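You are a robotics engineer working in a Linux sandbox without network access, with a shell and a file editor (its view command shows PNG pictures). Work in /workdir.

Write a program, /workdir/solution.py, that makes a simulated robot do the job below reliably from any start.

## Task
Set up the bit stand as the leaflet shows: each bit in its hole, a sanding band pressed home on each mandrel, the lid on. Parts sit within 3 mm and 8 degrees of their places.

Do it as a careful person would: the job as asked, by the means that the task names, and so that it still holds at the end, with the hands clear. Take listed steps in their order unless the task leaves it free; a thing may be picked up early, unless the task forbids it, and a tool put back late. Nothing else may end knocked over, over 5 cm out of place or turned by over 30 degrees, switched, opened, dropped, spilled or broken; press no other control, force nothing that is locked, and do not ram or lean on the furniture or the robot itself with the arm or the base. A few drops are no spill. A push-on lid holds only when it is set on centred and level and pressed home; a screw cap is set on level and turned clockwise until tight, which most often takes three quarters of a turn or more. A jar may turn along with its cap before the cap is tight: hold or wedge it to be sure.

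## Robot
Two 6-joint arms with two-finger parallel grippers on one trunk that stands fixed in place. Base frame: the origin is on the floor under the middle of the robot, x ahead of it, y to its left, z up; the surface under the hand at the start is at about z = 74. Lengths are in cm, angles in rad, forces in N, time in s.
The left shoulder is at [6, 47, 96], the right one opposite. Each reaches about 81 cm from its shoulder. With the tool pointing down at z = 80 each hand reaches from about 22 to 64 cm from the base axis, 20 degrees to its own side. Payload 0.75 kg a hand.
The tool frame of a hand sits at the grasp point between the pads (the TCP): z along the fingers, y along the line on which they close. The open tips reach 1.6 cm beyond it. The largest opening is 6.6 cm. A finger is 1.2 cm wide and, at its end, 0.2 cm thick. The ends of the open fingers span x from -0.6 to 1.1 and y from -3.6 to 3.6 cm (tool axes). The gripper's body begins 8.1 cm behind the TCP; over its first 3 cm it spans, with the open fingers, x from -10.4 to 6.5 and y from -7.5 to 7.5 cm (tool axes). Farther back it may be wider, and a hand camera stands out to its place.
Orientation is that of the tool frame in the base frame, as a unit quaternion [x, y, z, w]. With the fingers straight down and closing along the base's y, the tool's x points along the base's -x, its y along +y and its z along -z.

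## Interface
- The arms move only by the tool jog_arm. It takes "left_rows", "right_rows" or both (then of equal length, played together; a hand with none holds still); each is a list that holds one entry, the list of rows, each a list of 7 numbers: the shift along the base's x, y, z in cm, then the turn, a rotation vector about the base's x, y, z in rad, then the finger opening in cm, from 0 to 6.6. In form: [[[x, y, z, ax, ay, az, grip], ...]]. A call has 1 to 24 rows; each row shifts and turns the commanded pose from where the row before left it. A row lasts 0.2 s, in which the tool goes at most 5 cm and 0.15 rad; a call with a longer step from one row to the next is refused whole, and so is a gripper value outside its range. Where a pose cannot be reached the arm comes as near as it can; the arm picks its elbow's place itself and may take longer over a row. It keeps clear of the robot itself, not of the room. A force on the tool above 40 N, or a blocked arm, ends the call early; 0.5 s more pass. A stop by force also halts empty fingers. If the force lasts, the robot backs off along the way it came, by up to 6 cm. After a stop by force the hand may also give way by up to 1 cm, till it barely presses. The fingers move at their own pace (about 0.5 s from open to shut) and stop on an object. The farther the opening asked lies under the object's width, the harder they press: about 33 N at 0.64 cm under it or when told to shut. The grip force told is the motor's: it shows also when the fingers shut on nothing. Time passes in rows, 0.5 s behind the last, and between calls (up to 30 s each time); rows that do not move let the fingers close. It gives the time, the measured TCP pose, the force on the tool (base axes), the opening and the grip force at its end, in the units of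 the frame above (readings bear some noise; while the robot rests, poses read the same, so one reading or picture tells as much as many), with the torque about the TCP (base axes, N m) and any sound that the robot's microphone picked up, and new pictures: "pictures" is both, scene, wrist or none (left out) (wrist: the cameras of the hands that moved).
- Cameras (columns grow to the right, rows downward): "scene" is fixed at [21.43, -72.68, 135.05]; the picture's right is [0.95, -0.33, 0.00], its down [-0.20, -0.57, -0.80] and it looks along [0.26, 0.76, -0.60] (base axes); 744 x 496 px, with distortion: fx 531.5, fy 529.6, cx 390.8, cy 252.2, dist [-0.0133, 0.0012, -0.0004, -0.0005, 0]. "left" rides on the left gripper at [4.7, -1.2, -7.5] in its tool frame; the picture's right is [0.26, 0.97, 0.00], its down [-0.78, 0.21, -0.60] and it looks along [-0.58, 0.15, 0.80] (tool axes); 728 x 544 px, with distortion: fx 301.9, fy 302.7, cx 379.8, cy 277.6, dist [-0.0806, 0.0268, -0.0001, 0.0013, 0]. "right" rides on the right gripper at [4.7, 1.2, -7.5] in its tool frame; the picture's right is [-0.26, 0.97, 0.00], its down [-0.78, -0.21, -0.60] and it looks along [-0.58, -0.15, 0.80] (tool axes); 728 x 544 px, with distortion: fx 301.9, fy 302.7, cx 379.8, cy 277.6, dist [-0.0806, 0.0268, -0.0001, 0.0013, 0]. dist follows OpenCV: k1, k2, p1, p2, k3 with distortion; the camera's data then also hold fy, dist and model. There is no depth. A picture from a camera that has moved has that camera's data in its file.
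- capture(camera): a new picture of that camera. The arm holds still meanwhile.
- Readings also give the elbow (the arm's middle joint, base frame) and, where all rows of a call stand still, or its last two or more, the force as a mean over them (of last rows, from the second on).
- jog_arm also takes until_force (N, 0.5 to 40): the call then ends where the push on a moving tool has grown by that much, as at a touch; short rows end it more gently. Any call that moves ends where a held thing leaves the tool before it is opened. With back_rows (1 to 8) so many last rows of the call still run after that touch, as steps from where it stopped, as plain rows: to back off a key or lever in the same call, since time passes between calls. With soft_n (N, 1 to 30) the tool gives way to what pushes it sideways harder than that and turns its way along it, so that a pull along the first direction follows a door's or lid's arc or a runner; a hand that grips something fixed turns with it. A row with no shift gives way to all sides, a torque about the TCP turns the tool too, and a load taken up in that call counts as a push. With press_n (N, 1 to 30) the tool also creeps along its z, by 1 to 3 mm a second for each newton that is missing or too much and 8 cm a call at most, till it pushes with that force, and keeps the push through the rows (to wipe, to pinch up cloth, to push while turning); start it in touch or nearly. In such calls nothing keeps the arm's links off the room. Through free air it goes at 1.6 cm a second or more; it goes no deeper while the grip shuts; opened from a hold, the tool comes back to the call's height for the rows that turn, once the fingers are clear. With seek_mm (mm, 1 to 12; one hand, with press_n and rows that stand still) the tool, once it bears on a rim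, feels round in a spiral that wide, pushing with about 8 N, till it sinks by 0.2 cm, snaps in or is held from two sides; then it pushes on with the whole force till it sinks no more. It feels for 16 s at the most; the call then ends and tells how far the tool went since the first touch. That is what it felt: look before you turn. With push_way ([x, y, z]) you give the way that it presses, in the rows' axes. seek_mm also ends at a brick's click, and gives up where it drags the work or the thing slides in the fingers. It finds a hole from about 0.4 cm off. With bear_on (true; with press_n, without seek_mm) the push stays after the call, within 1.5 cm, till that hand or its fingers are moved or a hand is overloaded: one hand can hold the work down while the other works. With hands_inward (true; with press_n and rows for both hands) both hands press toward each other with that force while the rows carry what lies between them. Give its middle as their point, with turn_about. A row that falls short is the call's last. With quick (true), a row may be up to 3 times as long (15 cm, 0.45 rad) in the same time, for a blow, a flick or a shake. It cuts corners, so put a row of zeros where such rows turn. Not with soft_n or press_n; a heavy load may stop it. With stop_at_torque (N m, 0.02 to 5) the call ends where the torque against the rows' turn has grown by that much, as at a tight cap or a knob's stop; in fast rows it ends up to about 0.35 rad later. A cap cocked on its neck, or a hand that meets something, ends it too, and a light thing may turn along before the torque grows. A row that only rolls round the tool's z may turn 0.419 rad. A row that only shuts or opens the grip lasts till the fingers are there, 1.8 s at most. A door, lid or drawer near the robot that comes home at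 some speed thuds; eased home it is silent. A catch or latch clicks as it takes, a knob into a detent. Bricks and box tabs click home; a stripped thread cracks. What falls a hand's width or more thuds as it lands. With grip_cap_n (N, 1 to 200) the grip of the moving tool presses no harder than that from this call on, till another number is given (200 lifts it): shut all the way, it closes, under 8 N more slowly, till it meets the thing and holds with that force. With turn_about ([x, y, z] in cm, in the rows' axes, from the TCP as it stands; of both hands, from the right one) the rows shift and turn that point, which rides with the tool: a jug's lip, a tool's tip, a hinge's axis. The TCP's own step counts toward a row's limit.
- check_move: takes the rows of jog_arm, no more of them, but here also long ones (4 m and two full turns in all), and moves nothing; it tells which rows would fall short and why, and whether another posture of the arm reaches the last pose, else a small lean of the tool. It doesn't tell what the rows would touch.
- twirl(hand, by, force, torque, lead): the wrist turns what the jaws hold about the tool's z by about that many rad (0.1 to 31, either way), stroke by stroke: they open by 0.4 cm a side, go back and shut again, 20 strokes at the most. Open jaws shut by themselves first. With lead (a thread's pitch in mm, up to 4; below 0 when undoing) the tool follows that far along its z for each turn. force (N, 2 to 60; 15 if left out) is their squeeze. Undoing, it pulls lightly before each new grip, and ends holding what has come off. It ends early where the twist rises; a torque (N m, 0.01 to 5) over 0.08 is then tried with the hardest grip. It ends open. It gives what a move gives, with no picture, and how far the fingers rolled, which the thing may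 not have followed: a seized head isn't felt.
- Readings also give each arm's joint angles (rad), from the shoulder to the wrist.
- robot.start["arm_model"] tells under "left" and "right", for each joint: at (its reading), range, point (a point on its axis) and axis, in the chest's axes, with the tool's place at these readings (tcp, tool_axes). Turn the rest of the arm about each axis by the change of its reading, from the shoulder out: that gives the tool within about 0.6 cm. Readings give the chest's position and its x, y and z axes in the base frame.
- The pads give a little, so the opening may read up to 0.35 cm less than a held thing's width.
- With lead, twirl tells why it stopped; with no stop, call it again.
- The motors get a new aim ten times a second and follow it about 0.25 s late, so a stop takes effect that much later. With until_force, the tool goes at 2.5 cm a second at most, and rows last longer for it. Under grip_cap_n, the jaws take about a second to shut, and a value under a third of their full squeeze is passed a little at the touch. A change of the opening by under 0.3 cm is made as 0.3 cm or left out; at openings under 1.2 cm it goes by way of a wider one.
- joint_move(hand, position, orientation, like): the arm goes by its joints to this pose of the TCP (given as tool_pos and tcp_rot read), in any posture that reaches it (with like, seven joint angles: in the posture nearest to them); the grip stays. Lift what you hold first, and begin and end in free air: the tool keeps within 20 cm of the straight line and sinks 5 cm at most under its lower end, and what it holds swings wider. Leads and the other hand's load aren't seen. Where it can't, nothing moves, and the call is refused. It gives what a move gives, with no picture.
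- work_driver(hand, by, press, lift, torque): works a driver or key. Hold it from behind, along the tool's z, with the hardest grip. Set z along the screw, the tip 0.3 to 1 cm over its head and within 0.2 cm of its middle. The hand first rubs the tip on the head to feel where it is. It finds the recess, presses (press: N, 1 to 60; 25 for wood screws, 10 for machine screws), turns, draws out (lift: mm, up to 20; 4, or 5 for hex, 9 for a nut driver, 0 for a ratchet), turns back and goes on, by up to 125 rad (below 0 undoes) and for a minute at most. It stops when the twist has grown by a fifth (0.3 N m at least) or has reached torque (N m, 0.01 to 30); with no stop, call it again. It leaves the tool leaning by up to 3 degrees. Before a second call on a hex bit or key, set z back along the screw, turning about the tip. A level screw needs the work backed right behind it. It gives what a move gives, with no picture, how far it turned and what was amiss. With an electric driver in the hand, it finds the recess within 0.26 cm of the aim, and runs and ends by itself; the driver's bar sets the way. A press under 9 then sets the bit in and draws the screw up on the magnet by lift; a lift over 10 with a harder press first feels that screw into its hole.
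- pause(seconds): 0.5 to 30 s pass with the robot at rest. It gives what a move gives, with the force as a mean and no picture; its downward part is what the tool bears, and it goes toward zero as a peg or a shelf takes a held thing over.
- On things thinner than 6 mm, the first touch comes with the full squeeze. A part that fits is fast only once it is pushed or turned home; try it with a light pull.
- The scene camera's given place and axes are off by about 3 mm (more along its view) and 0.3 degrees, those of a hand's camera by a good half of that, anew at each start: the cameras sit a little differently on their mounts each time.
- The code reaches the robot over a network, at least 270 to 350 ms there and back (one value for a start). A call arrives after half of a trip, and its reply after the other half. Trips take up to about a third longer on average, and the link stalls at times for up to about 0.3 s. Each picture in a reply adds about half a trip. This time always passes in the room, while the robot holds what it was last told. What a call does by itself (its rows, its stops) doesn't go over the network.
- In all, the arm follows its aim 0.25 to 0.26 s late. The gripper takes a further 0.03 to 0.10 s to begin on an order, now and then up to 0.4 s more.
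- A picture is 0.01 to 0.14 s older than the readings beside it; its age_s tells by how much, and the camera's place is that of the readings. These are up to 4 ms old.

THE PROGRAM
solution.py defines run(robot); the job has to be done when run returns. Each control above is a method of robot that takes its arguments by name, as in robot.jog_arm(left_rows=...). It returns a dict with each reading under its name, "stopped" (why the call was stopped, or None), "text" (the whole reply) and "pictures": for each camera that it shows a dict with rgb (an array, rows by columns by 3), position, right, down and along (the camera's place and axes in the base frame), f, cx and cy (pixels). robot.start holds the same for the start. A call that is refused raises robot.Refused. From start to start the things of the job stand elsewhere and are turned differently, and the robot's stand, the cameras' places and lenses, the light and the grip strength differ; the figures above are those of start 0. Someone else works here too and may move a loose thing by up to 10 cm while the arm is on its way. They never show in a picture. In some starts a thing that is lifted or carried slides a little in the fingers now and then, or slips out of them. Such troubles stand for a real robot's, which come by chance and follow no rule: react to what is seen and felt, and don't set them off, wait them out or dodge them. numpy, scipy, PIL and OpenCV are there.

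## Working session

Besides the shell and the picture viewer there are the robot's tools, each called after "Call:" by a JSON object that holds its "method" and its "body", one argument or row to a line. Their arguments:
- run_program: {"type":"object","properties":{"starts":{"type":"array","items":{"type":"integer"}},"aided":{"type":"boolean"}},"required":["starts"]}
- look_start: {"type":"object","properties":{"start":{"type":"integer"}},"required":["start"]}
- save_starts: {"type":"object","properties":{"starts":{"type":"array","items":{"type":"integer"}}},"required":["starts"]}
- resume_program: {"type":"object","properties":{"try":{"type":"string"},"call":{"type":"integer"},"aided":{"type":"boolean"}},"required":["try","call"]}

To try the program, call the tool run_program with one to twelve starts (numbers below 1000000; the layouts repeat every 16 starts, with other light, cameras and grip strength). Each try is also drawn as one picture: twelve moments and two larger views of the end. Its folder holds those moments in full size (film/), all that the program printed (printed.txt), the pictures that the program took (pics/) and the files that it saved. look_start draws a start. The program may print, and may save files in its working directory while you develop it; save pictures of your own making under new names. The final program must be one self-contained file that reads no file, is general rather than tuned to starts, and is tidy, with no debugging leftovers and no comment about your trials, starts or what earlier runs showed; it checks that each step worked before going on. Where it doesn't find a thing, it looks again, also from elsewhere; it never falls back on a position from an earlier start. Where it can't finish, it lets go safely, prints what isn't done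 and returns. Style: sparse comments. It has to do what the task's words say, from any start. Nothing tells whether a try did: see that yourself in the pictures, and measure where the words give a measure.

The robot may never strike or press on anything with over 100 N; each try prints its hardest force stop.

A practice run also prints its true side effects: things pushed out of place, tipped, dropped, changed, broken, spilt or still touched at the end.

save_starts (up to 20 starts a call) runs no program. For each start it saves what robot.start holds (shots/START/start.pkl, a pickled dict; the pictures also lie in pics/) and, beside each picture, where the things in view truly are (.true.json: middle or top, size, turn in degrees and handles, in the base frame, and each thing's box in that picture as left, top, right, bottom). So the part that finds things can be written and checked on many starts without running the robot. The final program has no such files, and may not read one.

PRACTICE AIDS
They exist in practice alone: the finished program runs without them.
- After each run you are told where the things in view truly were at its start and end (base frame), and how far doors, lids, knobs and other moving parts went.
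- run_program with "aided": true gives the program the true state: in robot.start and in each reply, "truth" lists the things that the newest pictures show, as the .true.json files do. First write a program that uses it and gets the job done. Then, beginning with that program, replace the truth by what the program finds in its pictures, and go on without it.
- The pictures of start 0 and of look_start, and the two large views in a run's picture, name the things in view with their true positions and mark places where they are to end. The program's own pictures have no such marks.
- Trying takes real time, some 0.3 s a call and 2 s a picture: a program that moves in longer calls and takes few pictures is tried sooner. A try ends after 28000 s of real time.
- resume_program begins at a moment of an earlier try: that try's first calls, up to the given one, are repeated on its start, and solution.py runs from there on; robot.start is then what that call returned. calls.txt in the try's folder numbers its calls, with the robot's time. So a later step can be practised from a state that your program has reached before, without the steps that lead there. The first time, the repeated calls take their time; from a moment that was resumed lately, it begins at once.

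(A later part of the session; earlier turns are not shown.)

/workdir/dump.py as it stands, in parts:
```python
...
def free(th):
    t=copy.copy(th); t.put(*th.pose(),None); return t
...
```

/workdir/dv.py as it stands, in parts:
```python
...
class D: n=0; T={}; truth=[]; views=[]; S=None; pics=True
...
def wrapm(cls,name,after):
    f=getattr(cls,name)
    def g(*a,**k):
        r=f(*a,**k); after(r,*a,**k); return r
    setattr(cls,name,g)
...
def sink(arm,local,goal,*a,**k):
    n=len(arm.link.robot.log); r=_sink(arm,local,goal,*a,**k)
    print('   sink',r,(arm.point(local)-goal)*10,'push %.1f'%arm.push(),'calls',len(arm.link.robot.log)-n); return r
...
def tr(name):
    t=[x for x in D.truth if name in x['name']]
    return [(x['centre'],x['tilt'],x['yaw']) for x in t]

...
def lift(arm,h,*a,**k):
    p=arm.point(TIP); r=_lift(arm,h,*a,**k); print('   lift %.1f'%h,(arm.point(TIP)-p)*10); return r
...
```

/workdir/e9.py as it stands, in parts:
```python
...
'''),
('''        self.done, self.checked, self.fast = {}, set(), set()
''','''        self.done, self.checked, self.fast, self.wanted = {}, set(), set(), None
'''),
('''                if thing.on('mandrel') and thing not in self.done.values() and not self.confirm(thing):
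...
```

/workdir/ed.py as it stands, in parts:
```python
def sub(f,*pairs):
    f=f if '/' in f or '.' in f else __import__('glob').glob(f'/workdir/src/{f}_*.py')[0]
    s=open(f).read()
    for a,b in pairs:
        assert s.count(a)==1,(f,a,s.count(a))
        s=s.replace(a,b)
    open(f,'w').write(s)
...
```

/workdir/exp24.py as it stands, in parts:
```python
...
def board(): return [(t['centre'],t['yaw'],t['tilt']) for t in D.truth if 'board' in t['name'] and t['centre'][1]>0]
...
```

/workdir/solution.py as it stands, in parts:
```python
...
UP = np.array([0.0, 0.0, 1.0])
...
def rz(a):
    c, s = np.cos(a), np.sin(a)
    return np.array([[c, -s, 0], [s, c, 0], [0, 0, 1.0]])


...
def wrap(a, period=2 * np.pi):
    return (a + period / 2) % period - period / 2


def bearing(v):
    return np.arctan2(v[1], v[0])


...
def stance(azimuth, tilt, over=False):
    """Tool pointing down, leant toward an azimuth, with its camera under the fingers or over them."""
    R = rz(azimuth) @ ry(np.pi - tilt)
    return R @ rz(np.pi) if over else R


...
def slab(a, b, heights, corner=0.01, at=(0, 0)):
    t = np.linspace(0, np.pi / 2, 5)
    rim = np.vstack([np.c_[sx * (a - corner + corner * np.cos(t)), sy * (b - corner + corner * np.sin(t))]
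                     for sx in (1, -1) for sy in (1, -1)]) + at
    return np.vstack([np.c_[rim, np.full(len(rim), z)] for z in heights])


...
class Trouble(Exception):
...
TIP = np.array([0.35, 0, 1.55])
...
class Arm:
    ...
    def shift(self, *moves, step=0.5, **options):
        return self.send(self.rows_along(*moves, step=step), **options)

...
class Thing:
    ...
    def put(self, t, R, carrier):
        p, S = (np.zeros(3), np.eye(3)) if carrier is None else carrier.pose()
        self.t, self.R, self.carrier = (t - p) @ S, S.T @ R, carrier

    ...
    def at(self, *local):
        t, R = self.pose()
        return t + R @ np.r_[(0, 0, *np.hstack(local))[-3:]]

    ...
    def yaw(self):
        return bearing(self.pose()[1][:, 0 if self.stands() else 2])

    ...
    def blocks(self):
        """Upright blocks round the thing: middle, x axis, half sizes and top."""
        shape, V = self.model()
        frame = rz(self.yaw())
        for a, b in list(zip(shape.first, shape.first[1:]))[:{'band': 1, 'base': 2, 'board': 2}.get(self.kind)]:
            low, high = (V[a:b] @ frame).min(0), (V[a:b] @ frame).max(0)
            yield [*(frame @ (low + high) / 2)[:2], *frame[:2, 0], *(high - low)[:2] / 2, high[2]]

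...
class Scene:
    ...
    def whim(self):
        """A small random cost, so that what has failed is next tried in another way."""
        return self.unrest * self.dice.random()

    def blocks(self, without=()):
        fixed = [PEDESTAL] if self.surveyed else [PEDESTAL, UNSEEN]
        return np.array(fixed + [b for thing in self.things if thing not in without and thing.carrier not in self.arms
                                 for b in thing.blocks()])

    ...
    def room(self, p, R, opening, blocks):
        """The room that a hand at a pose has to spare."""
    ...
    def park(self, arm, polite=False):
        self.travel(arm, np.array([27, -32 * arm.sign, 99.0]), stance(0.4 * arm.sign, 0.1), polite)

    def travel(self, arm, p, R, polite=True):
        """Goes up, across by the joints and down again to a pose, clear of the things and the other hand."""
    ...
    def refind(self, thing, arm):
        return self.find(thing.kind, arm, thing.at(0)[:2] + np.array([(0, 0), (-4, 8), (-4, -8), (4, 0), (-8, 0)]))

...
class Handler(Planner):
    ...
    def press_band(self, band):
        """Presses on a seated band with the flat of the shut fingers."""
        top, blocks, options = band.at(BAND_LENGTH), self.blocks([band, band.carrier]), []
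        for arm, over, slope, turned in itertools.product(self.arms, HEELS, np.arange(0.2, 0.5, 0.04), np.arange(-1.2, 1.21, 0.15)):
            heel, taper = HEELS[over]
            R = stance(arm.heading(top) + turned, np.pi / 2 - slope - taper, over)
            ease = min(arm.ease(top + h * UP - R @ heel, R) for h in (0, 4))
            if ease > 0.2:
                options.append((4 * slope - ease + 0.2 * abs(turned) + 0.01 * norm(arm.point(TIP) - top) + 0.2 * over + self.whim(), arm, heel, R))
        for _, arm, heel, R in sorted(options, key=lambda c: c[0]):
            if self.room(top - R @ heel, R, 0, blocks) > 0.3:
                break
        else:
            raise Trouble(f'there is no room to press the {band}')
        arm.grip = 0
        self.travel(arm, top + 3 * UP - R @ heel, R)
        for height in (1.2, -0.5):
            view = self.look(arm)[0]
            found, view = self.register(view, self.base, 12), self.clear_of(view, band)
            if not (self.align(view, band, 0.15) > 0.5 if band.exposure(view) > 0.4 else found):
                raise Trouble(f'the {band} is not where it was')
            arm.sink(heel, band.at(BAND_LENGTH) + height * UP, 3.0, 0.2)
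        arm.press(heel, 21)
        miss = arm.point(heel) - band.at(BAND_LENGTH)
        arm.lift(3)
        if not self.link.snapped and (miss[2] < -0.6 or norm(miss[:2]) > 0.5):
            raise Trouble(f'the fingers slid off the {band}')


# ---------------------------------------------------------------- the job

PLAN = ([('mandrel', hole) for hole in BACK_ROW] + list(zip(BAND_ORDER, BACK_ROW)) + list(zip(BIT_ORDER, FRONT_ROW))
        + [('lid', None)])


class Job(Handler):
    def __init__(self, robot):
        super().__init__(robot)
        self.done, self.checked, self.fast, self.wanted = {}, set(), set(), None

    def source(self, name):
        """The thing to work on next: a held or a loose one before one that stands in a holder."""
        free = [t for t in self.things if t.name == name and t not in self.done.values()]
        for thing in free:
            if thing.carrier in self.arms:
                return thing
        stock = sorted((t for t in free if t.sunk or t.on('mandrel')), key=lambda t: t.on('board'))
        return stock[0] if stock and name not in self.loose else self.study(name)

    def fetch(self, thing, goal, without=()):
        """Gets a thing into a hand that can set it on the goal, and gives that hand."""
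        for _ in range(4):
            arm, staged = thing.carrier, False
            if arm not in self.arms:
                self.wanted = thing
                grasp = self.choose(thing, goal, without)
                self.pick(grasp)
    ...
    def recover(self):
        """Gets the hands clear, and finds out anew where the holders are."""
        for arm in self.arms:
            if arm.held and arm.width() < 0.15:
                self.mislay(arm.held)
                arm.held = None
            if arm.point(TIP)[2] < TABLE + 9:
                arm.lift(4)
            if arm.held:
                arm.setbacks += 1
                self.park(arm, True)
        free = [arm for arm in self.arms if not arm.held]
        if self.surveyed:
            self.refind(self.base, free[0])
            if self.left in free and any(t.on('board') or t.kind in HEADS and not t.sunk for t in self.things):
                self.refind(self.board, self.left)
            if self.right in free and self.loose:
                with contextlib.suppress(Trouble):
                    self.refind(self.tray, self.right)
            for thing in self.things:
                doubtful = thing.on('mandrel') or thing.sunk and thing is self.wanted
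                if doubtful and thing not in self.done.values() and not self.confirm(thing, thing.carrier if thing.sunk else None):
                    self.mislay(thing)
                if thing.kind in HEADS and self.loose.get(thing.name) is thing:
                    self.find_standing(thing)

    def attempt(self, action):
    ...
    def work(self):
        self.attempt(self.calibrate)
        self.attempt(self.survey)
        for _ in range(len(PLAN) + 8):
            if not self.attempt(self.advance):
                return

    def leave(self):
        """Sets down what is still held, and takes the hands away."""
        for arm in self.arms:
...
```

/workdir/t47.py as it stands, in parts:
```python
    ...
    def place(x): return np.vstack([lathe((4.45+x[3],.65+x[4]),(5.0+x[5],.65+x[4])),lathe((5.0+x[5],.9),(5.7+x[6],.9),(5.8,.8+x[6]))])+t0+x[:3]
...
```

```bash
cd /workdir && cat wrapper.py pick.py exp31.py ed.py build.py; cat src/a_geometry.py; ls runs | tail -15; tail -5 runs/082_start109/calls.txt; cat runs/082_start109/printed.txt
```

```text
import sys, os, traceback, importlib; sys.path.append('/workdir')
from dev import Log
def run(robot):
    import pick
    exp=importlib.import_module(pick.exp(int(os.getcwd().split('start')[-1])))
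    robot=Log(robot); out=sys.stdout; sys.stdout=open('out.txt','w',buffering=1)
    try: exp.run(robot)
    except Exception: traceback.print_exc(file=sys.stdout)
    finally: robot.save(); sys.stdout.close(); sys.stdout=out
def exp(s): return 'exp31'
from dv import *
from exp28 import state, rows
import os,json
def hook(S,arm,cur,robot):
    def tell(tag):
        try: s=state(S,cur['at'])
        except Trouble: return
        cur["at"]=s["at"]; p,R=arm.pose(); tag in ("lift","climb") and s["z"]<1.95 or print(f"T {tag} w{s['w']} e{s['e']} z{s['z']:.1f} t{s['tilt']} B{s['board']} {s['yaw']:.0f} {s['btilt']} in{(s['at']-p)@R} t{S.link.reply['time_s']:.0f}",'STOP' if S.link.reply['stopped'] else '')
    for name in ('set_grip','lift','rock','climb'): wrapm(Arm,name,lambda r,*a,name=name,**k:tell(name))
    wrapm(Arm,'shift',lambda r,a,*m,**k:len(m)==2 and tell('drag'))
    def pp(r,th,view):
        s=state(S,cur['at']); d=rz(np.radians(s['yaw']))@np.r_[s['e'],0]
        print('P pinpoint %.2f'%r,'axis',th.axis()[:2],'off',th.at(2.05)[:2]-th.carrier.at(th.hole,0)[:2],'true',d[:2],s['tilt'],'#%d'%(D.n+1))
        save(dbg.draw(shade(view),[th.model(view.o)],80,2.5,rot=True),'pin')
    wrapm(Thing,'pinpoint',pp)
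    return tell
def run(robot):
    st=os.getcwd().split('start')[-1]; cfg=json.load(open('/workdir/cfg.json'))
    S,bit,at,_=resume(robot,'068_start'+st,cfg.get(st,'w0')); arm=S.left; cur=dict(at=at); tell=hook(S,arm,cur,robot); tell('start')
    for t in S.things: t.tugs=0
    bit.tugs=cfg.get('tugs',1); goal=S.base.at(BACK_ROW[1],DECK-1.2)
    def act():
        if bit.carrier is arm: return
        if not bit.sunk: print('T LOST'); return
        if bit.tugs>cfg.get('max',99): print('T ENOUGH'); return
        S.wanted=bit; print('T --- tugs',bit.tugs); S.pick(S.choose(bit,goal,())); tell('picked')
    try: S.attempt(act)
    except Trouble as t: print('T GAVE UP',t)
    print('T RESULT',bit.carrier is arm)
    if bit.carrier is arm and arm.width()>0.15:
        S.insert(arm,BACK_ROW[1]); S.expect(bit); print('T INSERTED',bit.at(2.05),near(bit.at(2)))
def sub(f,*pairs):
    f=f if '/' in f or '.' in f else __import__('glob').glob(f'/workdir/src/{f}_*.py')[0]
    s=open(f).read()
    for a,b in pairs:
        assert s.count(a)==1,(f,a,s.count(a))
        s=s.replace(a,b)
    open(f,'w').write(s)
def between(f,a,b,new):
    f=f if '/' in f or '.' in f else __import__('glob').glob(f'/workdir/src/{f}_*.py')[0]
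    s=open(f).read(); i=s.index(a); j=s.index(b,i) if b else len(s)
    open(f,'w').write(s[:i]+new+s[j:])
import glob,sys
files=sorted(glob.glob('/workdir/src/[a-z]_*.py'))
open('/workdir/core.py','w').write(''.join(open(f).read() for f in files).rstrip()+'\n')
"""Sets up the bit stand: mandrels, sanding bands, the other bits, then the lid."""
import contextlib
import copy
import functools
import itertools

import cv2
import numpy as np
from scipy.optimize import linear_sum_assignment
from scipy.spatial import ConvexHull, cKDTree
from scipy.spatial.transform import Rotation

TABLE = 74.0
UP = np.array([0.0, 0.0, 1.0])


# ---------------------------------------------------------------- geometry

def norm(v):
    return np.linalg.norm(v, axis=-1)


def unit(v):
    return v / np.maximum(norm(v), 1e-12)[..., None]


def turn(v):
    return cv2.Rodrigues(np.asarray(v, float))[0]


def rotvec(R):
    return Rotation.from_matrix(R).as_rotvec()


def rz(a):
    c, s = np.cos(a), np.sin(a)
    return np.array([[c, -s, 0], [s, c, 0], [0, 0, 1.0]])


def ry(a):
    c, s = np.cos(a), np.sin(a)
    return np.array([[c, 0, s], [0, 1.0, 0], [-s, 0, c]])


def wrap(a, period=2 * np.pi):
    return (a + period / 2) % period - period / 2


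def bearing(v):
    return np.arctan2(v[1], v[0])


def swing(a, b):
    """The smallest rotation that takes direction a to direction b."""
    axis = np.cross(unit(a), unit(b))
    if norm(axis) < 1e-9:
        return np.eye(3) if a @ b > 0 else np.diag([1.0, -1, -1])
    return turn(unit(axis) * np.arctan2(norm(axis), unit(a) @ unit(b)))


def stance(azimuth, tilt, over=False):
    """Tool pointing down, leant toward an azimuth, with its camera under the fingers or over them."""
    R = rz(azimuth) @ ry(np.pi - tilt)
    return R @ rz(np.pi) if over else R


def crosses(eye, points, planes):
    """Whether the lines of sight to points pass through a convex solid."""
    a, b = planes[:, :3] @ eye + planes[:, 3], points @ planes[:, :3].T + planes[:, 3]
    share = a / (a - b + 1e-12)
    return np.where(a > 0, np.where(b > 0, 2, share), 0).max(1) < np.where((a <= 0) & (b > 0), share, 1).min(1)


def ring(r, z, at=(0, 0), n=16):
    a = np.arange(n) * 2 * np.pi / n
    return np.c_[at[0] + r * np.cos(a), at[1] + r * np.sin(a), np.full(n, z)]


def slab(a, b, heights, corner=0.01, at=(0, 0)):
    t = np.linspace(0, np.pi / 2, 5)
    rim = np.vstack([np.c_[sx * (a - corner + corner * np.cos(t)), sy * (b - corner + corner * np.sin(t))]
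                     for sx in (1, -1) for sy in (1, -1)]) + at
    return np.vstack([np.c_[rim, np.full(len(rim), z)] for z in heights])


def lathe(*profile):
    return np.vstack([ring(r, z) for z, r in profile])


080_start6
081_start5
082_start102
082_start103
082_start104
082_start105
082_start106
082_start107
082_start108
082_start109
082_start96
082_start97
082_start98
082_start99
zz_replay
2610 3955.7 s jog_arm
2611 3956.8 s jog_arm
2612 3963.0 s jog_arm
2613 3965.1 s jog_arm
2614 3970.7 s jog_arm
Trying again: the blue band is not where it was.
Trying again: the fingers got no good hold of the carbide.
Trying again: the fingers got no good hold of the carbide.
Trying again: the board came up with the carbide.
Trying again: the board came up with the carbide.
Trying again: the carbide has slipped out of the fingers.
Trying again: the board came up with the carbide.
Trying again: the board came up with the carbide.
Trying again: the fingers got no good hold of the carbide.
Trying again: the polisher is not where it was.
Trying again: the fingers got no good hold of the polisher.
The bit stand is set up.
```

```bash
cd /workdir && cat dv.py exp20.py dev.py; cat exp28.py | head -60; ls runs/082_start109 | head; ls runs/082_start109/pics | tail -8
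```

```text
"""dev helpers: tracing of core"""
import core, dbg, cv2, numpy as np, time, pickle
from core import *
np.set_printoptions(precision=2,suppress=True,linewidth=200)
class D: n=0; T={}; truth=[]; views=[]; S=None; pics=True
def save(im,name):
    D.n+=1
    if D.pics: cv2.imwrite(f'd{D.n:03d}_{name}.jpg',im,[cv2.IMWRITE_JPEG_QUALITY,90])
def wrapm(cls,name,after):
    f=getattr(cls,name)
    def g(*a,**k):
        r=f(*a,**k); after(r,*a,**k); return r
    setattr(cls,name,g)
def upd(r,link,**k):
    t=link.reply.get('truth')
    if t and k.get('pictures'):
        D.truth=t
        for x in t: D.T[x['name']]=x
wrapm(Link,'jog',upd)
def near(p,r=3): return [(t['name'],t['centre'],t['tilt'],t['yaw']) for t in D.truth if np.linalg.norm(np.array(t['centre'][:2])-p[:2])<r and t['size'][0]<2]
def shade(view):
    v=copy.copy(view); v.rgb=view.rgb*np.where(view.hidden[...,None]>0,[.8,.8,1.15],1); return v
def refined(r,thing,views,*a,**k):
    arm=thing.carrier if isinstance(thing.carrier,Arm) else None
    if arm and not k.get('final') or k.get('reaches')==[1.5]: return
    print('   refine',thing,'%.2f'%r,'axis',thing.axis(),'t',thing.t, ('R',thing.R[:,2],'w',arm.width(),'true',[x[1:3] for x in near(thing.at(LENGTH[thing.kind]/2),.8) if x[1][2]>thing.at(0)[2]+.3]) if arm else '','#%d'%(D.n+1))
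    box=int(np.clip(LENGTH.get(thing.kind,4)*20,40,80)) if thing.kind!='lid' else 280
    save(np.hstack([dbg.draw(shade(v),[thing.model(v.o)],box,200/box,rot=True) for v in views]),str(thing).replace(' ','_'))
wrapm(Thing,'refine',refined)
def mkmh(_mh):
    def mh(arm,views):
        r=_mh(arm,views); refined(r,arm.held,views,final=True); return r
    return staticmethod(mh)
for _n in ('measure_hold','measure_bit','measure_band'):
    if hasattr(Handler,_n): setattr(Handler,_n,mkmh(getattr(Handler,_n)))
def offs(r,th,view,sigma):
    if not th.sunk: return
    p=copy.copy(th); p.put(th.at(0)+r[0],th.pose()[1],None); print('   offset',th,r[0]*10,'%.2f'%r[1],'#%d'%(D.n+1))
    save(dbg.draw(shade(view),[p.model(view.o)],80,2.5,rot=True),'offset')
if hasattr(Thing,'offset'):
    wrapm(Thing,'offset',offs)
    _ce=Arm.centre
    def ce(arm,local,goal):
        n=len(arm.link.robot.log); a=(arm.point(local)-goal)@arm.pose()[1]*10; _ce(arm,local,goal); print('   centre',a,(arm.point(local)-goal)@arm.pose()[1]*10,len(arm.link.robot.log)-n)
    Arm.centre=ce
    wrapm(Arm,'rock',lambda r,arm,l:print('  ROCK',arm.width()))
def keep(v,th):
    v=copy.copy(v); v.arm=None; pickle.dump((v,Thing(th.kind,*th.pose(),None,th.colour)),open(f'case{D.n+1}.pkl','wb'))
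def reg(r,S,view,thing,*a,**k):
    if not r: print(' NOT registered',view.arm.side,thing,'#%d'%(D.n+1)); keep(S.clear_of(view,thing),thing); save(dbg.draw(shade(view),[thing.model(view.o)],None,1,rot=True),'unreg')
    elif D.verbose: print('   reg',view.arm.side,thing,'bias',view.arm.bias*10)
D.verbose=False
_al=Scene.align
def al(view,thing,sigma):
    b=view.arm.bias; r=_al(view,thing,sigma); print('   align',thing,'%.2f'%r,(view.arm.bias-b)*10,'#%d'%(D.n+1))
    save(dbg.draw(shade(view),[thing.model(view.o)],50,4,rot=True),'align'); return r
Scene.align=staticmethod(al)
wrapm(Scene,'register',reg)
wrapm(Arm,'set_grip',lambda r,arm,o,**k:print('   grip',o,k,r,arm.read('grasp_force')))
def stopd(r,link,**k):
    if r: print('   STOP',r)
    if 'heard' in link.reply['text'] or 'sound' in link.reply['text']: print('   SOUND',[l for l in link.reply['text'].split('\n') if 'heard' in l or 'sound' in l])
wrapm(Link,'jog',stopd)
def pressed(r,link,**k):
    if 'until_force' in k: print('   until',r,link.reply['right_tool_pos'],link.reply['right_contact_force'])
    if 'press_n' in k:
        arm=D.S.left if 'left_rows' in k else D.S.right; q=link.reply
        print('   press',k['press_n'],arm.held and (arm.held.at(0)-D.S.base.at(0))[2].round(2),arm.point(TIP),arm.read('contact_force'),q.get(arm.side+'_mean force'),q.get('heard'),q['stopped'],'w',arm.width(),arm.read('grasp_force'))
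wrapm(Link,'jog',pressed)
def chosen(g,S,thing,*a): print('   chose',thing,g.arm.side,'staged' if g.staged else 'direct','tilt %.2f'%np.arccos(-g.R()[2,2]),'open',g.opening,'at',thing.at(0),'call',len(S.link.robot.log))
wrapm(Planner,'choose',chosen)

_sink=Arm.sink
def sink(arm,local,goal,*a,**k):
    n=len(arm.link.robot.log); r=_sink(arm,local,goal,*a,**k)
    print('   sink',r,(arm.point(local)-goal)*10,'push %.1f'%arm.push(),'calls',len(arm.link.robot.log)-n); return r
Arm.sink=sink

def resume(robot,run,name='state'):
    S,*rest=pickle.load(open(f'/workdir/runs/{run}/{name}.pkl','rb')); S.link.robot=robot; S.link.reply=robot.start; D.S=S; S.__class__=Job; S.link.snapped=False; S.fast=getattr(S,'fast',set()); S.dice=np.random.default_rng(0); S.unrest=0.0; S.checked=getattr(S,'checked',set(S.done.values()))
    for s in S.calibration.sights: s.moved=getattr(s,'moved',False)
    for t in S.things: t.hole=getattr(t,'hole',None) or (t.sunk and min(BACK_ROW+FRONT_ROW+SLOTS,key=lambda h:norm(t.t[:2]-h)))
    for t in S.things: t.keyed=getattr(t,'keyed',t.kind!='band')
    for a in S.arms:
        if not hasattr(a,'slack'): a.slack=np.zeros(6)
    return (S,*rest)
def checkpoint(S,*rest,name='state.pkl',base=0):
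    robot=S.link.robot; S.link.robot=None; pickle.dump((S,*rest,base+len(robot.log)-1),open(name,'wb')); S.link.robot=robot
def tr(name):
    t=[x for x in D.truth if name in x['name']]
    return [(x['centre'],x['tilt'],x['yaw']) for x in t]

_lift=Arm.lift
def lift(arm,h,*a,**k):
    p=arm.point(TIP); r=_lift(arm,h,*a,**k); print('   lift %.1f'%h,(arm.point(TIP)-p)*10); return r
Arm.lift=lift
_press=Arm.press
def press(arm,local,force):
    n=len(arm.link.robot.log); r=_press(arm,local,force); L=arm.link.robot.log[n:]
    print('   pressed',arm.link.snapped,arm.side,'tilt %.2f'%np.arccos(-arm.pose()[1][2,2]),'over' if arm.pose()[1][2,0]>0 else 'under','free',arm.free,[round(l[2][arm.side+'_contact_force'][2]-arm.free) for l in L],'lat',L[max(len(L)-2,0)][2][arm.side+'_contact_force'][:2]); return r
Arm.press=press
def lidm(r,S,arm,*a):
    lid=arm.held; T=[x for x in D.truth if 'lid' in x['name']]; B=[x for x in D.truth if 'base' in x['name']]
    print('   lid %.2f'%r,'rel',(lid.at(2.9)-S.base.at(1.3)),'turn',rotvec(S.squaring(lid))*1e3,'true',T and B and (np.array(T[0]['centre'])-B[0]['centre'],T[0]['tilt'],T[0]['yaw']-B[0]['yaw']))
wrapm(Handler,'measure_lid',lidm)
_r=Thing.refine
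def r2(th,views,*a,**k):
    r=_r(th,views,*a,**k)
    if th.kind=='lid': save(np.hstack([dbg.draw(v,[th.model(v.o)],None,1,gamma=1,rot=True) for v in views]),'lid')
    return r
Thing.refine=r2
_si=Sight.__init__
D.scores=[]
def si(s,view,thing,search,sigma):
    _si(s,view,thing,search,sigma); D.scores.append((thing.kind,search,round(s.score,2),int(s.count)))
Sight.__init__=si
def shown(r,S,thing,view):
    print('   shown',thing,r,view.arm.side,'#%d'%D.n)
wrapm(Job,'shown',shown)
def spotted(b,S,view,kind):
    print('   spot',kind,b and ('%.2f'%b.score,b.middle(),'%.0f'%np.degrees(b.yaw()),near(b.middle(),1.5)[:1]),'#%d'%(D.n+1))
    if b: D.n+=1; cv2.imwrite(f'd{D.n:03d}_spot.jpg',dbg.draw(shade(view),[b.model(view.o)],80,2.5,rot=True))
wrapm(Scene,'spot_bit',spotted)
def traced(r,th,view,*a):
    if th.kind in HEADS and len(a)>1: return
    print('   trace',th,'%.2f %.2f'%r,'axis',th.axis(),'mid',th.middle(),th.carrier,[x[1:] for x in near(th.middle(),1.5)][:1],'#%d'%(D.n+1))
    box=int(np.clip(LENGTH.get(th.kind,4)*20,40,80)); save(dbg.draw(shade(view),[th.model(view.o)],box,200/box,rot=True),'trace')
wrapm(Thing,'trace',traced)
def risen(r,S,m,w,h,band):
    T=[x for x in D.truth if 'mandrel' in x['name'] and 'sanding band for' not in x['name'] and x['size'][2]>3 and norm(np.array(x['centre'][:2])-m.at(2)[:2])<1.3]
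    print('  RISEN',r,'h %.2f'%h,'true',[round(x['centre'][2]-77,2) for x in T],'w',S.other(w).width())
wrapm(Handler,'has_risen',risen)
class Cap(BaseException): pass
def cap(r,link,**k):
    if len(link.robot.log)>D.cap: raise SystemError('call cap')
D.cap=4000
wrapm(Link,'jog',cap)
from dv import *
def run(robot):
    t0=time.time(); _do=Job.do
    def do(S,step):
        D.S=S; print('=====',step[0],'call',len(robot.log),'t %.0f'%S.link.reply['time_s'],'real %.0f cpu %.0f rss %d'%(time.time()-t0,time.process_time(),__import__('resource').getrusage(0).ru_maxrss//1024))
        if not any(a.held for a in S.arms): checkpoint(S,name='s%02d.pkl'%PLAN.index(step))
        return _do(S,step)
    Job.do=do
    try: core.run(robot)
    finally:
        Job.do=_do
        print('   scores',' '.join('%s%d:%.2f'%(k[:2],s,c) for k,s,c,n in D.scores if c<0.5))
import numpy as np, pickle
from kin import *
import os
class Pics:
    def __init__(s,pics):
        s.path=os.path.abspath('pics.bin'); s.names=list(pics)
        with open(s.path,'ab') as f: s.at=f.tell(); pickle.dump(pics,f)
    def __contains__(s,k): return k in s.names
    def __getitem__(s,k):
        with open(s.path,'rb') as f: f.seek(s.at); return pickle.load(f)[k]
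class Log:
    def __init__(s,robot): s.r=robot; s.log=[('start',{},robot.start,None)]; s.start=robot.start; s.Refused=robot.Refused; s.tag=None
    def __getattr__(s,n):
        def f(**kw):
            r=getattr(s.r,n)(**kw); q=dict(r)
            if isinstance(q.get('pictures'),dict) and q['pictures'] and type(s.r).__name__!='Replay': q['pictures']=Pics(q['pictures'])
            s.log.append((n,kw,q,s.tag))
            if len(s.log)%300==0 and type(s.r).__name__!='Replay': s.save()
            return r
        return f
    def save(s): pickle.dump(s.log,open('log.pkl','wb'))
class Arm:
    def __init__(s,robot,h):
        s.robot=robot; s.h=h; s.k=Kin(h,robot.start['chest position']); s.r=robot.start
        s.p=np.array(s.r[h+'_tool_pos']); s.R=Rot.from_quat(s.r[h+'_tcp_rot']).as_matrix(); s.grip=6.6
        s.qc=s.k.ik(s.p,s.R)
    def q(s): return np.delete(s.r[s.h+'_joint angles'],2)
    def path(s,qs,tag=None,**kw):
        rows=[]
        for q in qs:
            p,R=s.k.fk(q); rows.append([*map(float,p-s.p),*map(float,Rot.from_matrix(R@s.R.T).as_rotvec()),s.grip]); s.p,s.R=p,R
        s.qc=np.array(qs[-1]); s.robot.tag=(s.h,s.qc.copy(),tag)
        while rows:
            k=dict(kw) if len(rows)<=24 else {}
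            s.r=s.robot.jog_arm(**{s.h+'_rows':[rows[:24]]},**k); rows=rows[24:]
            if s.r['stopped']: print('STOP',s.r['stopped'])
        return s.r
    def goq(s,q,n=None,**kw):
        p,R=s.k.fk(q)
        n=n or int(max(np.linalg.norm(p-s.p)/2.5,np.linalg.norm(Rot.from_matrix(R@s.R.T).as_rotvec())/0.1,np.abs(q-s.qc).max()/0.1))+1
        return s.path([s.qc+(q-s.qc)*(i+1)/n for i in range(n)],**kw)
    def go(s,p,R,**kw): return s.goq(s.k.ik(np.array(p,float),R),**kw)
from dv import *
import os
SL=np.array(SLOTS)
def state(S,at):
    T=S.link.reply['truth']; B=[t for t in T if t['name']=='bit board']; bits=[t for t in T if t['size'][0]<2 and t['size'][2]>3]
    if not B or not bits: raise Trouble('no truth')
    b=min(bits,key=lambda t:norm(np.array(t['centre'])-at)); a=np.radians(B[0]['yaw']); d=np.array(b['centre'])-B[0]['centre']
    rel=np.array([d[0]*np.cos(a)+d[1]*np.sin(a),d[1]*np.cos(a)-d[0]*np.sin(a)]); e=rel-SL[norm(SL-rel).argmin()]
    return dict(e=e,z=d[2],tilt=b['tilt'],board=np.array(B[0]['centre']),yaw=B[0]['yaw'],btilt=B[0]['tilt'],at=np.array(b['centre']),w=S.left.width(),wedged=norm(e)>0.245 or b['tilt']>8)
def rows(arm,*ws,cap=None):
    arm.grip=ws[-1]; arm.send([[0,0,0,0,0,0,w] for w in ws],grip_cap_n=cap); return arm.width()
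FIRST={'cap12':lambda a:rows(a,0,0,0,cap=12),'step':lambda a:rows(a,1.3,0.95,0.62,0.3,cap=200),
       'near12':lambda a:(rows(a,1.1,cap=200),rows(a,0,0,0,cap=12)),'near4':lambda a:(rows(a,1.1,cap=200),rows(a,0,0,0,cap=4))}
def run(robot):
    D.pics=False; D.cap=99999; robot.save=lambda:None
    S=D.S=Job(robot); S.search=lambda *a:None; S.attempt(S.calibrate); S.attempt(S.survey); arm=S.left
    rng=np.random.default_rng(int(os.getcwd().split('start')[-1])); out=[]; t0=time.time()
    bits=[t for t in S.things if t.kind in ('flame','carbide','mandrel')]; dead=set(); visit=0
    while time.time()-t0<1250 and len(dead)<6:
        alive=[b for b in bits if b not in dead]; p=np.array([1 if b.kind=='mandrel' else 3. for b in alive]); bit=alive[rng.choice(len(alive),p=p/p.sum())]; visit+=1
        blocks=S.blocks([bit]); tilt=rng.choice([0.55,0.72,0.72])
        for _ in range(60):
            g=Grasp(arm,bit,stance(arm.heading(bit.at(0))+rng.uniform(-1,1),tilt),GRIP_HEIGHT[bit.kind],[0.42,0,1.55],2.0,0)
            if min(arm.ease(g.p()+h*UP,g.R()) for h in (0,4))>0.2 and S.room(g.p(),g.R(),2.0,blocks)>0.05: break
        else: continue
        s0=None; sunk=bit.sunk; L=LENGTH[bit.kind]
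        try:
            S.unrest=0.2; S.approach(g); s0=state(S,bit.at(L/2)); off=bit.at(L/2)-s0['at']; s=s0; bt,bR=S.board.pose(); bit.sunk=0
            if s0['wedged']: dead.add(bit); raise Trouble('was wedged')
            def follow(): bit.put(s['at']+off-L/2*UP,np.eye(3),None)
            for block in range(5):
                dh=rng.choice([-0.4,-0.2,0,0.25,0.5]); x=rng.choice([0.2,0.42,0.62]); g.height=GRIP_HEIGHT[bit.kind]+dh; g.on_tool[0]=x
                for n in range(8):
                    follow(); R=arm.pose()[1]
                    if n==0 or norm(((arm.point(g.on_tool)-g.point())@R)[[0,2]])>0.25:
                        arm.rise(1.4); arm.sink(g.on_tool,g.point(),step=0.3); s=state(S,s['at']); follow()
                    if n%2==0: arm.centre(g.on_tool,g.point()+rng.uniform(-.15,.15)*R[:,1])
                    p,R=arm.pose(); a=s=state(S,s['at']); follow()
                    c=(bit.at(0)-p)@R; u=R[2]; hh=(1.55-c[2])/u[2]; cross=c+hh*u
                    first=rng.choice(list(FIRST)); second=rng.choice([200,24]); FIRST[first](arm); m=state(S,s['at']); rows(arm,0,cap=int(second)); b=state(S,m['at']); rows(arm,2.0,cap=200); s=state(S,b['at'])
                    out.append(dict(kind=bit.kind,visit=visit,dh=dh,x=x,h=hh,cross=cross,R=R,first=str(first),second=second,a=a,m=m,b=b,s=s,n=n,call=len(robot.log)))
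                    del robot.log[1:]
                    if s['wedged']:
                        for k in range(3):
                            follow(); arm.rise(1.4); arm.sink(g.on_tool,g.point(),step=0.3); rows(arm,0,cap=12); rows(arm,2.0,cap=200); s=state(S,s['at']); out[-1]['stays']=k+1
                            if not s['wedged']: out[-1]['stays']=k; break
                        else: dead.add(bit); raise Trouble('wedged')
                    if norm(s['board']-s0['board'])>3 or abs(s['yaw']-s0['yaw'])>20: raise Trouble('drift')
        except Trouble as e: print('TROUBLE',e)
        rows(arm,2.0,cap=200); arm.lift(4); bit.plant(S.board,bit.hole)
        try:
            if s0:
                s=state(S,bit.at(2)); S.board.put(bt+(s['board']-s0['board'])*[1,1,0],rz(np.radians(s['yaw']-s0['yaw']))@bR,None)
            else: S.refind(S.board,arm)
        except Trouble as e: print('TROUBLE2',e)
        pickle.dump(out,open('bench.pkl','wb'))
calls.txt
film
film.png
pics
printed.txt
solution.py
992_left.json
992_left.png
992_right.json
992_right.png
999_left.json
999_left.png
999_right.json
999_right.png
```

```bash
cd /workdir && python - <<'E'
from ed import sub, between
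sub('h',("""            raise Trouble(f'the fingers slid off the {band}')
""","""            raise Trouble(f'the fingers slid off the {band}')

    def push_back(self, board, home):
        \"\"\"Pushes with the open fingers against the sides of the board's foam until it is back near its old place.\"\"\"
        arm = self.left
        for _ in range(6):
            self.refind(board, arm)
            corners = slab(7.2, 3.4, [0]) @ board.R.T + board.t - home.t
            sides = [(rz(quarter * np.pi / 2)[:, 0], half) for quarter, half in ((1, 3.4), (3, 3.4), (0, 7.2), (2, 7.2))]
            strays = [(normal, half) for normal, half in sides if (corners @ home.R @ normal).max() > half + 2.5]
            if not strays:
                return
            normal, half = strays[0]
            way, start = -home.R @ normal, board.at(half * normal + 1.6 * UP)
            length = 2 + half * (np.dot(board.R @ normal, -way) - 1) - (corners @ way).min()
            start += way * ((corners @ way).min() - 2 - (start - home.t) @ way)
            arm.grip, blocks = 5.4, self.blocks()
            stances = [stance(bearing(way) + back, tilt) for back in (0, np.pi) for tilt in np.arange(0, 0.7, 0.1)]
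            options = [(min(arm.ease(start + move - R @ TIP, R) for move in (0, 4 * UP, length * way)), R) for R in stances
                       if self.room(start - R @ TIP, R, arm.grip, blocks) > 0]
            ease, R = max(options, key=lambda c: c[0] - self.whim(), default=(0, None))
            if ease <= 0:
                break
            self.travel(arm, start + 3 * UP - R @ TIP, R)
            if arm.sink(TIP, start, step=0.3):
                arm.shift(length * way)
                arm.shift(-1.5 * way)
            arm.lift(4)
        raise Trouble('the board does not go back to its place')
"""),
("""            length = 2 + half * (np.dot(board.R @ normal, -way) - 1) - (corners @ way).min()
            start += way * ((corners @ way).min() - 2 - (start - home.t) @ way)
""","""            behind = 1.5 - (corners @ way).min()
            start, length = start - way * (behind + (start - home.t) @ way), behind - half
"""))
sub('i',("""        self.done, self.checked, self.fast, self.wanted = {}, set(), set(), None
""","""        self.done, self.checked, self.fast = {}, set(), set()
        self.wanted = self.home = None
"""),
("""        if self.surveyed:
            self.refind(self.base, free[0])
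""","""        if self.home is None and any(t.tugs for t in self.things):  # tugging at a bit may drag the board along
            self.home = copy.copy(self.board)
        if self.surveyed:
            self.refind(self.base, free[0])
"""),
("""            if not self.attempt(self.advance):
                return
""","""            if not self.attempt(self.advance):
                break
        if self.home:
            self.attempt(lambda: self.push_back(self.board, self.home))
"""))
E
python build.py; cat > exp32.py <<'E'
from dv import *
import os
def run(robot):
    D.pics=False; robot.save=lambda:None
    S=D.S=Job(robot); S.search=lambda *a:None; S.attempt(S.calibrate); S.attempt(S.survey)
    st=int(os.getcwd().split('start')[-1]); rng=np.random.default_rng(st)
    first=copy.copy(S.board); S.park(S.right)
    wrapm(Scene,'refind',lambda r,S,th,arm:th.kind=='board' and print('T board',(th.t-home.t),'%.0f'%np.degrees(wrap(th.yaw()-home.yaw())),tr('bit board'),'call',len(robot.log)))
    wrapm(Scene,'travel',lambda r,S,arm,p,R,*a:arm.grip==5.4 and print('T travel',p,R[:,2]))
    for k in range(3):
        home=copy.copy(first)
        if k%2==0:
            a=rng.uniform(1.2,5) if k==0 else rng.uniform(-1,3.3)
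            d=np.r_[8*np.cos(a),(8 if np.sin(a)>0 else 4)*np.sin(a),0]
            if k==2 and d[0]>0: d[0]*=0.5
            home.put(first.t+d,rz(rng.uniform(-.6,.6))@first.R,None)
        print('T HOME',home.t,'%.0f'%np.degrees(home.yaw()))
        try: S.attempt(lambda:S.push_back(S.board,home)); print('T OK')
        except Trouble as t: print('T FAIL',t)
    S.leave()
E
echo "def exp(s): return 'exp32'" > pick.py; cp wrapper.py solution.py
```

```text
(no output)
```

Call:
{"method": "run_program", "body": {
  "starts": [0,1,5,6],
  "aided": true
}}

```text
start 0: the program ran to its end; ended at 510 s after 217 calls; force stops 0; side effects: none; picture: runs/083_start0/film.png
truly, at the start (base frame, cm): bit stand base middle [51.6, 4.8, 75.3], turned 120.0 degrees; ceramic flame bit middle [51.1, 24.9, 77.1], turned -92.0 degrees; carbide barrel bit middle [47.3, 32.2, 77.0], turned -92.0 degrees; silicone polisher bit middle [46.9, 21.5, 77.2], turned -92.0 degrees; nylon brush bit middle [51.1, 28.5, 77.1], turned -92.0 degrees; band mandrel middle [47.2, 28.6, 77.0], turned -92.0 degrees; band mandrel middle [47.1, 25.0, 77.0], turned -92.0 degrees; band mandrel middle [51.3, 32.1, 77.0], turned -92.0 degrees; band mandrel middle [50.9, 21.3, 77.0], turned -92.0 degrees; bit stand lid middle [49.9, -31.1, 77.7], turned -84.0 degrees; brown sanding band middle [47.4, -9.2, 74.4], turned -19.0 degrees; yellow sanding band middle [56.0, -18.5, 74.4], turned 22.0 degrees; pink sanding band middle [39.5, -38.1, 75.2], turned 148.0 degrees; blue sanding band middle [63.1, -10.9, 74.4], turned -5.0 degrees; bit board middle [49.1, 26.8, 75.2], turned -92.0 degrees; band board middle [46.9, -31.4, 74.6], turned -84.0 degrees
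truly, at the end (base frame, cm): bit stand base middle [51.6, 4.8, 75.3], turned 120.0 degrees; ceramic flame bit middle [53.4, 21.1, 77.1], turned -120.0 degrees; carbide barrel bit middle [52.7, 29.2, 77.0], turned -121.0 degrees; silicone polisher bit middle [48.2, 19.4, 77.1], turned -121.0 degrees; nylon brush bit middle [54.8, 24.3, 77.1], turned -107.0 degrees; band mandrel middle [51.2, 25.9, 77.0], turned -121.0 degrees; band mandrel middle [49.7, 22.7, 77.0], turned -121.0 degrees; band mandrel middle [56.3, 27.6, 77.0], turned -121.0 degrees; band mandrel middle [52.0, 17.7, 77.0], turned -121.0 degrees; bit stand lid middle [49.9, -31.1, 77.7], turned -84.0 degrees; brown sanding band middle [47.4, -9.2, 74.4], turned -19.0 degrees; yellow sanding band middle [56.0, -18.5, 74.4], turned 22.0 degrees; pink sanding band middle [39.5, -38.1, 75.2], turned 148.0 degrees; blue sanding band middle [63.1, -10.9, 74.4], turned -5.0 degrees; band board middle [46.9, -31.4, 74.6], turned -84.0 degrees; bit board middle [52.3, 23.5, 75.2], turned -114.0 degrees

start 1: the program ran to its end; ended at 554 s after 232 calls; force stops 0; side effects: none; picture: runs/083_start1/film.png
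truly, at the start (base frame, cm): bit stand base middle [45.7, 3.4, 75.3], turned 119.0 degrees; ceramic flame bit middle [52.6, 30.5, 77.1], turned -84.0 degrees; carbide barrel bit middle [47.8, 37.2, 77.0], turned -84.0 degrees; silicone polisher bit middle [48.9, 26.5, 77.2], turned -84.0 degrees; nylon brush bit middle [52.1, 34.1, 77.1], turned -84.0 degrees; band mandrel middle [48.2, 33.6, 77.0], turned -84.0 degrees; band mandrel middle [48.6, 30.1, 77.0], turned -84.0 degrees; band mandrel middle [51.8, 37.6, 77.0], turned -84.0 degrees; band mandrel middle [53.0, 26.9, 77.0], turned -84.0 degrees; bit stand lid middle [53.6, -24.8, 77.7], turned 75.0 degrees; brown sanding band middle [57.4, -7.3, 74.4], turned 48.0 degrees; yellow sanding band middle [45.9, -9.4, 74.4], turned 26.0 degrees; pink sanding band middle [33.9, -7.6, 74.4], turned -2.0 degrees; blue sanding band middle [30.9, -34.2, 74.4], turned -70.0 degrees; band board middle [51.0, -21.8, 74.6], turned -90.0 degrees; bit board middle [50.4, 32.1, 75.2], turned -84.0 degrees
truly, at the end (base frame, cm): bit stand base middle [45.7, 3.4, 75.3], turned 119.0 degrees; ceramic flame bit middle [57.0, 29.4, 77.1], turned -70.0 degrees; carbide barrel bit middle [50.2, 34.1, 77.0], turned -71.0 degrees; silicone polisher bit middle [55.0, 24.4, 77.1], turned -58.0 degrees; nylon brush bit middle [55.4, 32.6, 77.1], turned -71.0 degrees; band mandrel middle [51.8, 30.8, 77.0], turned -63.0 degrees; band mandrel middle [53.4, 27.6, 77.0], turned -57.0 degrees; band mandrel middle [53.8, 35.8, 77.0], turned -56.0 degrees; band mandrel middle [58.6, 26.2, 77.0], turned -70.0 degrees; bit stand lid middle [53.6, -24.8, 77.7], turned 75.0 degrees; brown sanding band middle [57.4, -7.3, 74.4], turned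 48.0 degrees; yellow sanding band middle [45.9, -9.4, 74.4], turned 26.0 degrees; pink sanding band middle [33.9, -7.6, 74.4], turned -2.0 degrees; blue sanding band middle [30.9, -34.2, 74.4], turned -70.0 degrees; band board middle [51.0, -21.8, 74.6], turned -90.0 degrees; bit board middle [54.4, 30.1, 75.2], turned -64.0 degrees

start 5: the program ran to its end; ended at 545 s after 243 calls; force stops 0; side effects: none; picture: runs/083_start5/film.png
truly, at the start (base frame, cm): bit stand base middle [48.2, 2.4, 75.3], turned -34.0 degrees; ceramic flame bit middle [52.9, 24.8, 77.1], turned -81.0 degrees; carbide barrel bit middle [47.7, 31.3, 77.0], turned -81.0 degrees; silicone polisher bit middle [49.5, 20.7, 77.2], turned -81.0 degrees; nylon brush bit middle [52.2, 28.4, 77.1], turned -81.0 degrees; band mandrel middle [48.3, 27.7, 77.0], turned -81.0 degrees; band mandrel middle [48.9, 24.2, 77.0], turned -81.0 degrees; band mandrel middle [51.7, 31.9, 77.0], turned -81.0 degrees; band mandrel middle [53.5, 21.3, 77.0], turned -81.0 degrees; bit stand lid middle [52.7, -32.0, 77.7], turned -97.0 degrees; brown sanding band middle [35.3, -10.2, 74.4], turned 22.0 degrees; yellow sanding band middle [52.7, -19.7, 75.2], turned 103.0 degrees; pink sanding band middle [42.8, -21.1, 75.2], turned -142.0 degrees; blue sanding band middle [48.8, -11.1, 74.4], turned 46.0 degrees; bit board middle [50.6, 26.3, 75.2], turned -81.0 degrees; band board middle [48.8, -27.6, 74.6], turned -85.0 degrees
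truly, at the end (base frame, cm): bit stand base middle [48.2, 2.4, 75.3], turned -34.0 degrees; ceramic flame bit middle [54.4, 30.1, 77.1], turned -94.0 degrees; carbide barrel bit middle [50.1, 37.1, 77.0], turned -91.0 degrees; silicone polisher bit middle [50.6, 26.3, 77.1], turned -80.0 degrees; nylon brush bit middle [54.2, 33.7, 77.1], turned -80.0 degrees; band mandrel middle [50.2, 33.5, 77.0], turned -94.0 degrees; band mandrel middle [50.4, 30.0, 77.0], turned -82.0 degrees; band mandrel middle [54.0, 37.3, 77.0], turned -93.0 degrees; band mandrel middle [54.7, 26.5, 77.0], turned -94.0 degrees; bit stand lid middle [52.7, -32.0, 77.7], turned -97.0 degrees; brown sanding band middle [35.3, -10.2, 74.4], turned 22.0 degrees; yellow sanding band middle [52.7, -19.7, 75.2], turned 103.0 degrees; pink sanding band middle [42.8, -21.1, 75.2], turned -142.0 degrees; blue sanding band middle [48.8, -11.1, 74.4], turned 46.0 degrees; band board middle [48.8, -27.6, 74.6], turned -85.0 degrees; bit board middle [52.3, 31.8, 75.2], turned -87.0 degrees

start 6: the program ran to its end; ended at 449 s after 177 calls; force stops 0; side effects: none; picture: runs/083_start6/film.png
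truly, at the start (base frame, cm): bit stand base middle [48.1, 2.4, 75.3], turned 8.0 degrees; ceramic flame bit middle [51.7, 25.7, 77.1], turned -81.0 degrees; carbide barrel bit middle [46.6, 32.2, 77.0], turned -81.0 degrees; silicone polisher bit middle [48.2, 21.5, 77.2], turned -81.0 degrees; nylon brush bit middle [51.0, 29.3, 77.1], turned -81.0 degrees; band mandrel middle [47.1, 28.6, 77.0], turned -81.0 degrees; band mandrel middle [47.7, 25.0, 77.0], turned -81.0 degrees; band mandrel middle [50.5, 32.8, 77.0], turned -81.0 degrees; band mandrel middle [52.2, 22.1, 77.0], turned -81.0 degrees; bit stand lid middle [53.3, -26.4, 77.7], turned -88.0 degrees; brown sanding band middle [43.1, -39.6, 74.4], turned 111.0 degrees; yellow sanding band middle [46.9, -17.7, 75.2], turned -7.0 degrees; pink sanding band middle [43.2, -16.0, 74.6], turned -2.0 degrees; blue sanding band middle [51.4, -11.8, 74.4], turned 26.0 degrees; band board middle [50.3, -26.5, 74.6], turned -88.0 degrees; bit board middle [49.4, 27.1, 75.2], turned -81.0 degrees
truly, at the end (base frame, cm): bit stand base middle [48.1, 2.4, 75.3], turned 8.0 degrees; ceramic flame bit middle [54.7, 29.2, 77.1], turned -96.0 degrees; carbide barrel bit middle [50.8, 36.4, 77.0], turned -93.0 degrees; silicone polisher bit middle [50.7, 25.6, 77.1], turned -90.0 degrees; nylon brush bit middle [54.8, 32.7, 77.1], turned -85.0 degrees; band mandrel middle [50.8, 32.7, 77.0], turned -86.0 degrees; band mandrel middle [50.7, 29.1, 77.0], turned -87.0 degrees; band mandrel middle [54.8, 36.3, 77.0], turned -92.0 degrees; band mandrel middle [54.8, 25.5, 77.0], turned -98.0 degrees; bit stand lid middle [53.3, -26.4, 77.7], turned -88.0 degrees; brown sanding band middle [43.1, -39.6, 74.4], turned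 111.0 degrees; yellow sanding band middle [46.9, -17.7, 75.2], turned -7.0 degrees; pink sanding band middle [43.2, -16.0, 74.6], turned -2.0 degrees; blue sanding band middle [51.4, -11.8, 74.4], turned 26.0 degrees; band board middle [50.3, -26.5, 74.6], turned -88.0 degrees; bit board middle [52.8, 30.9, 75.2], turned -91.0 degrees
```

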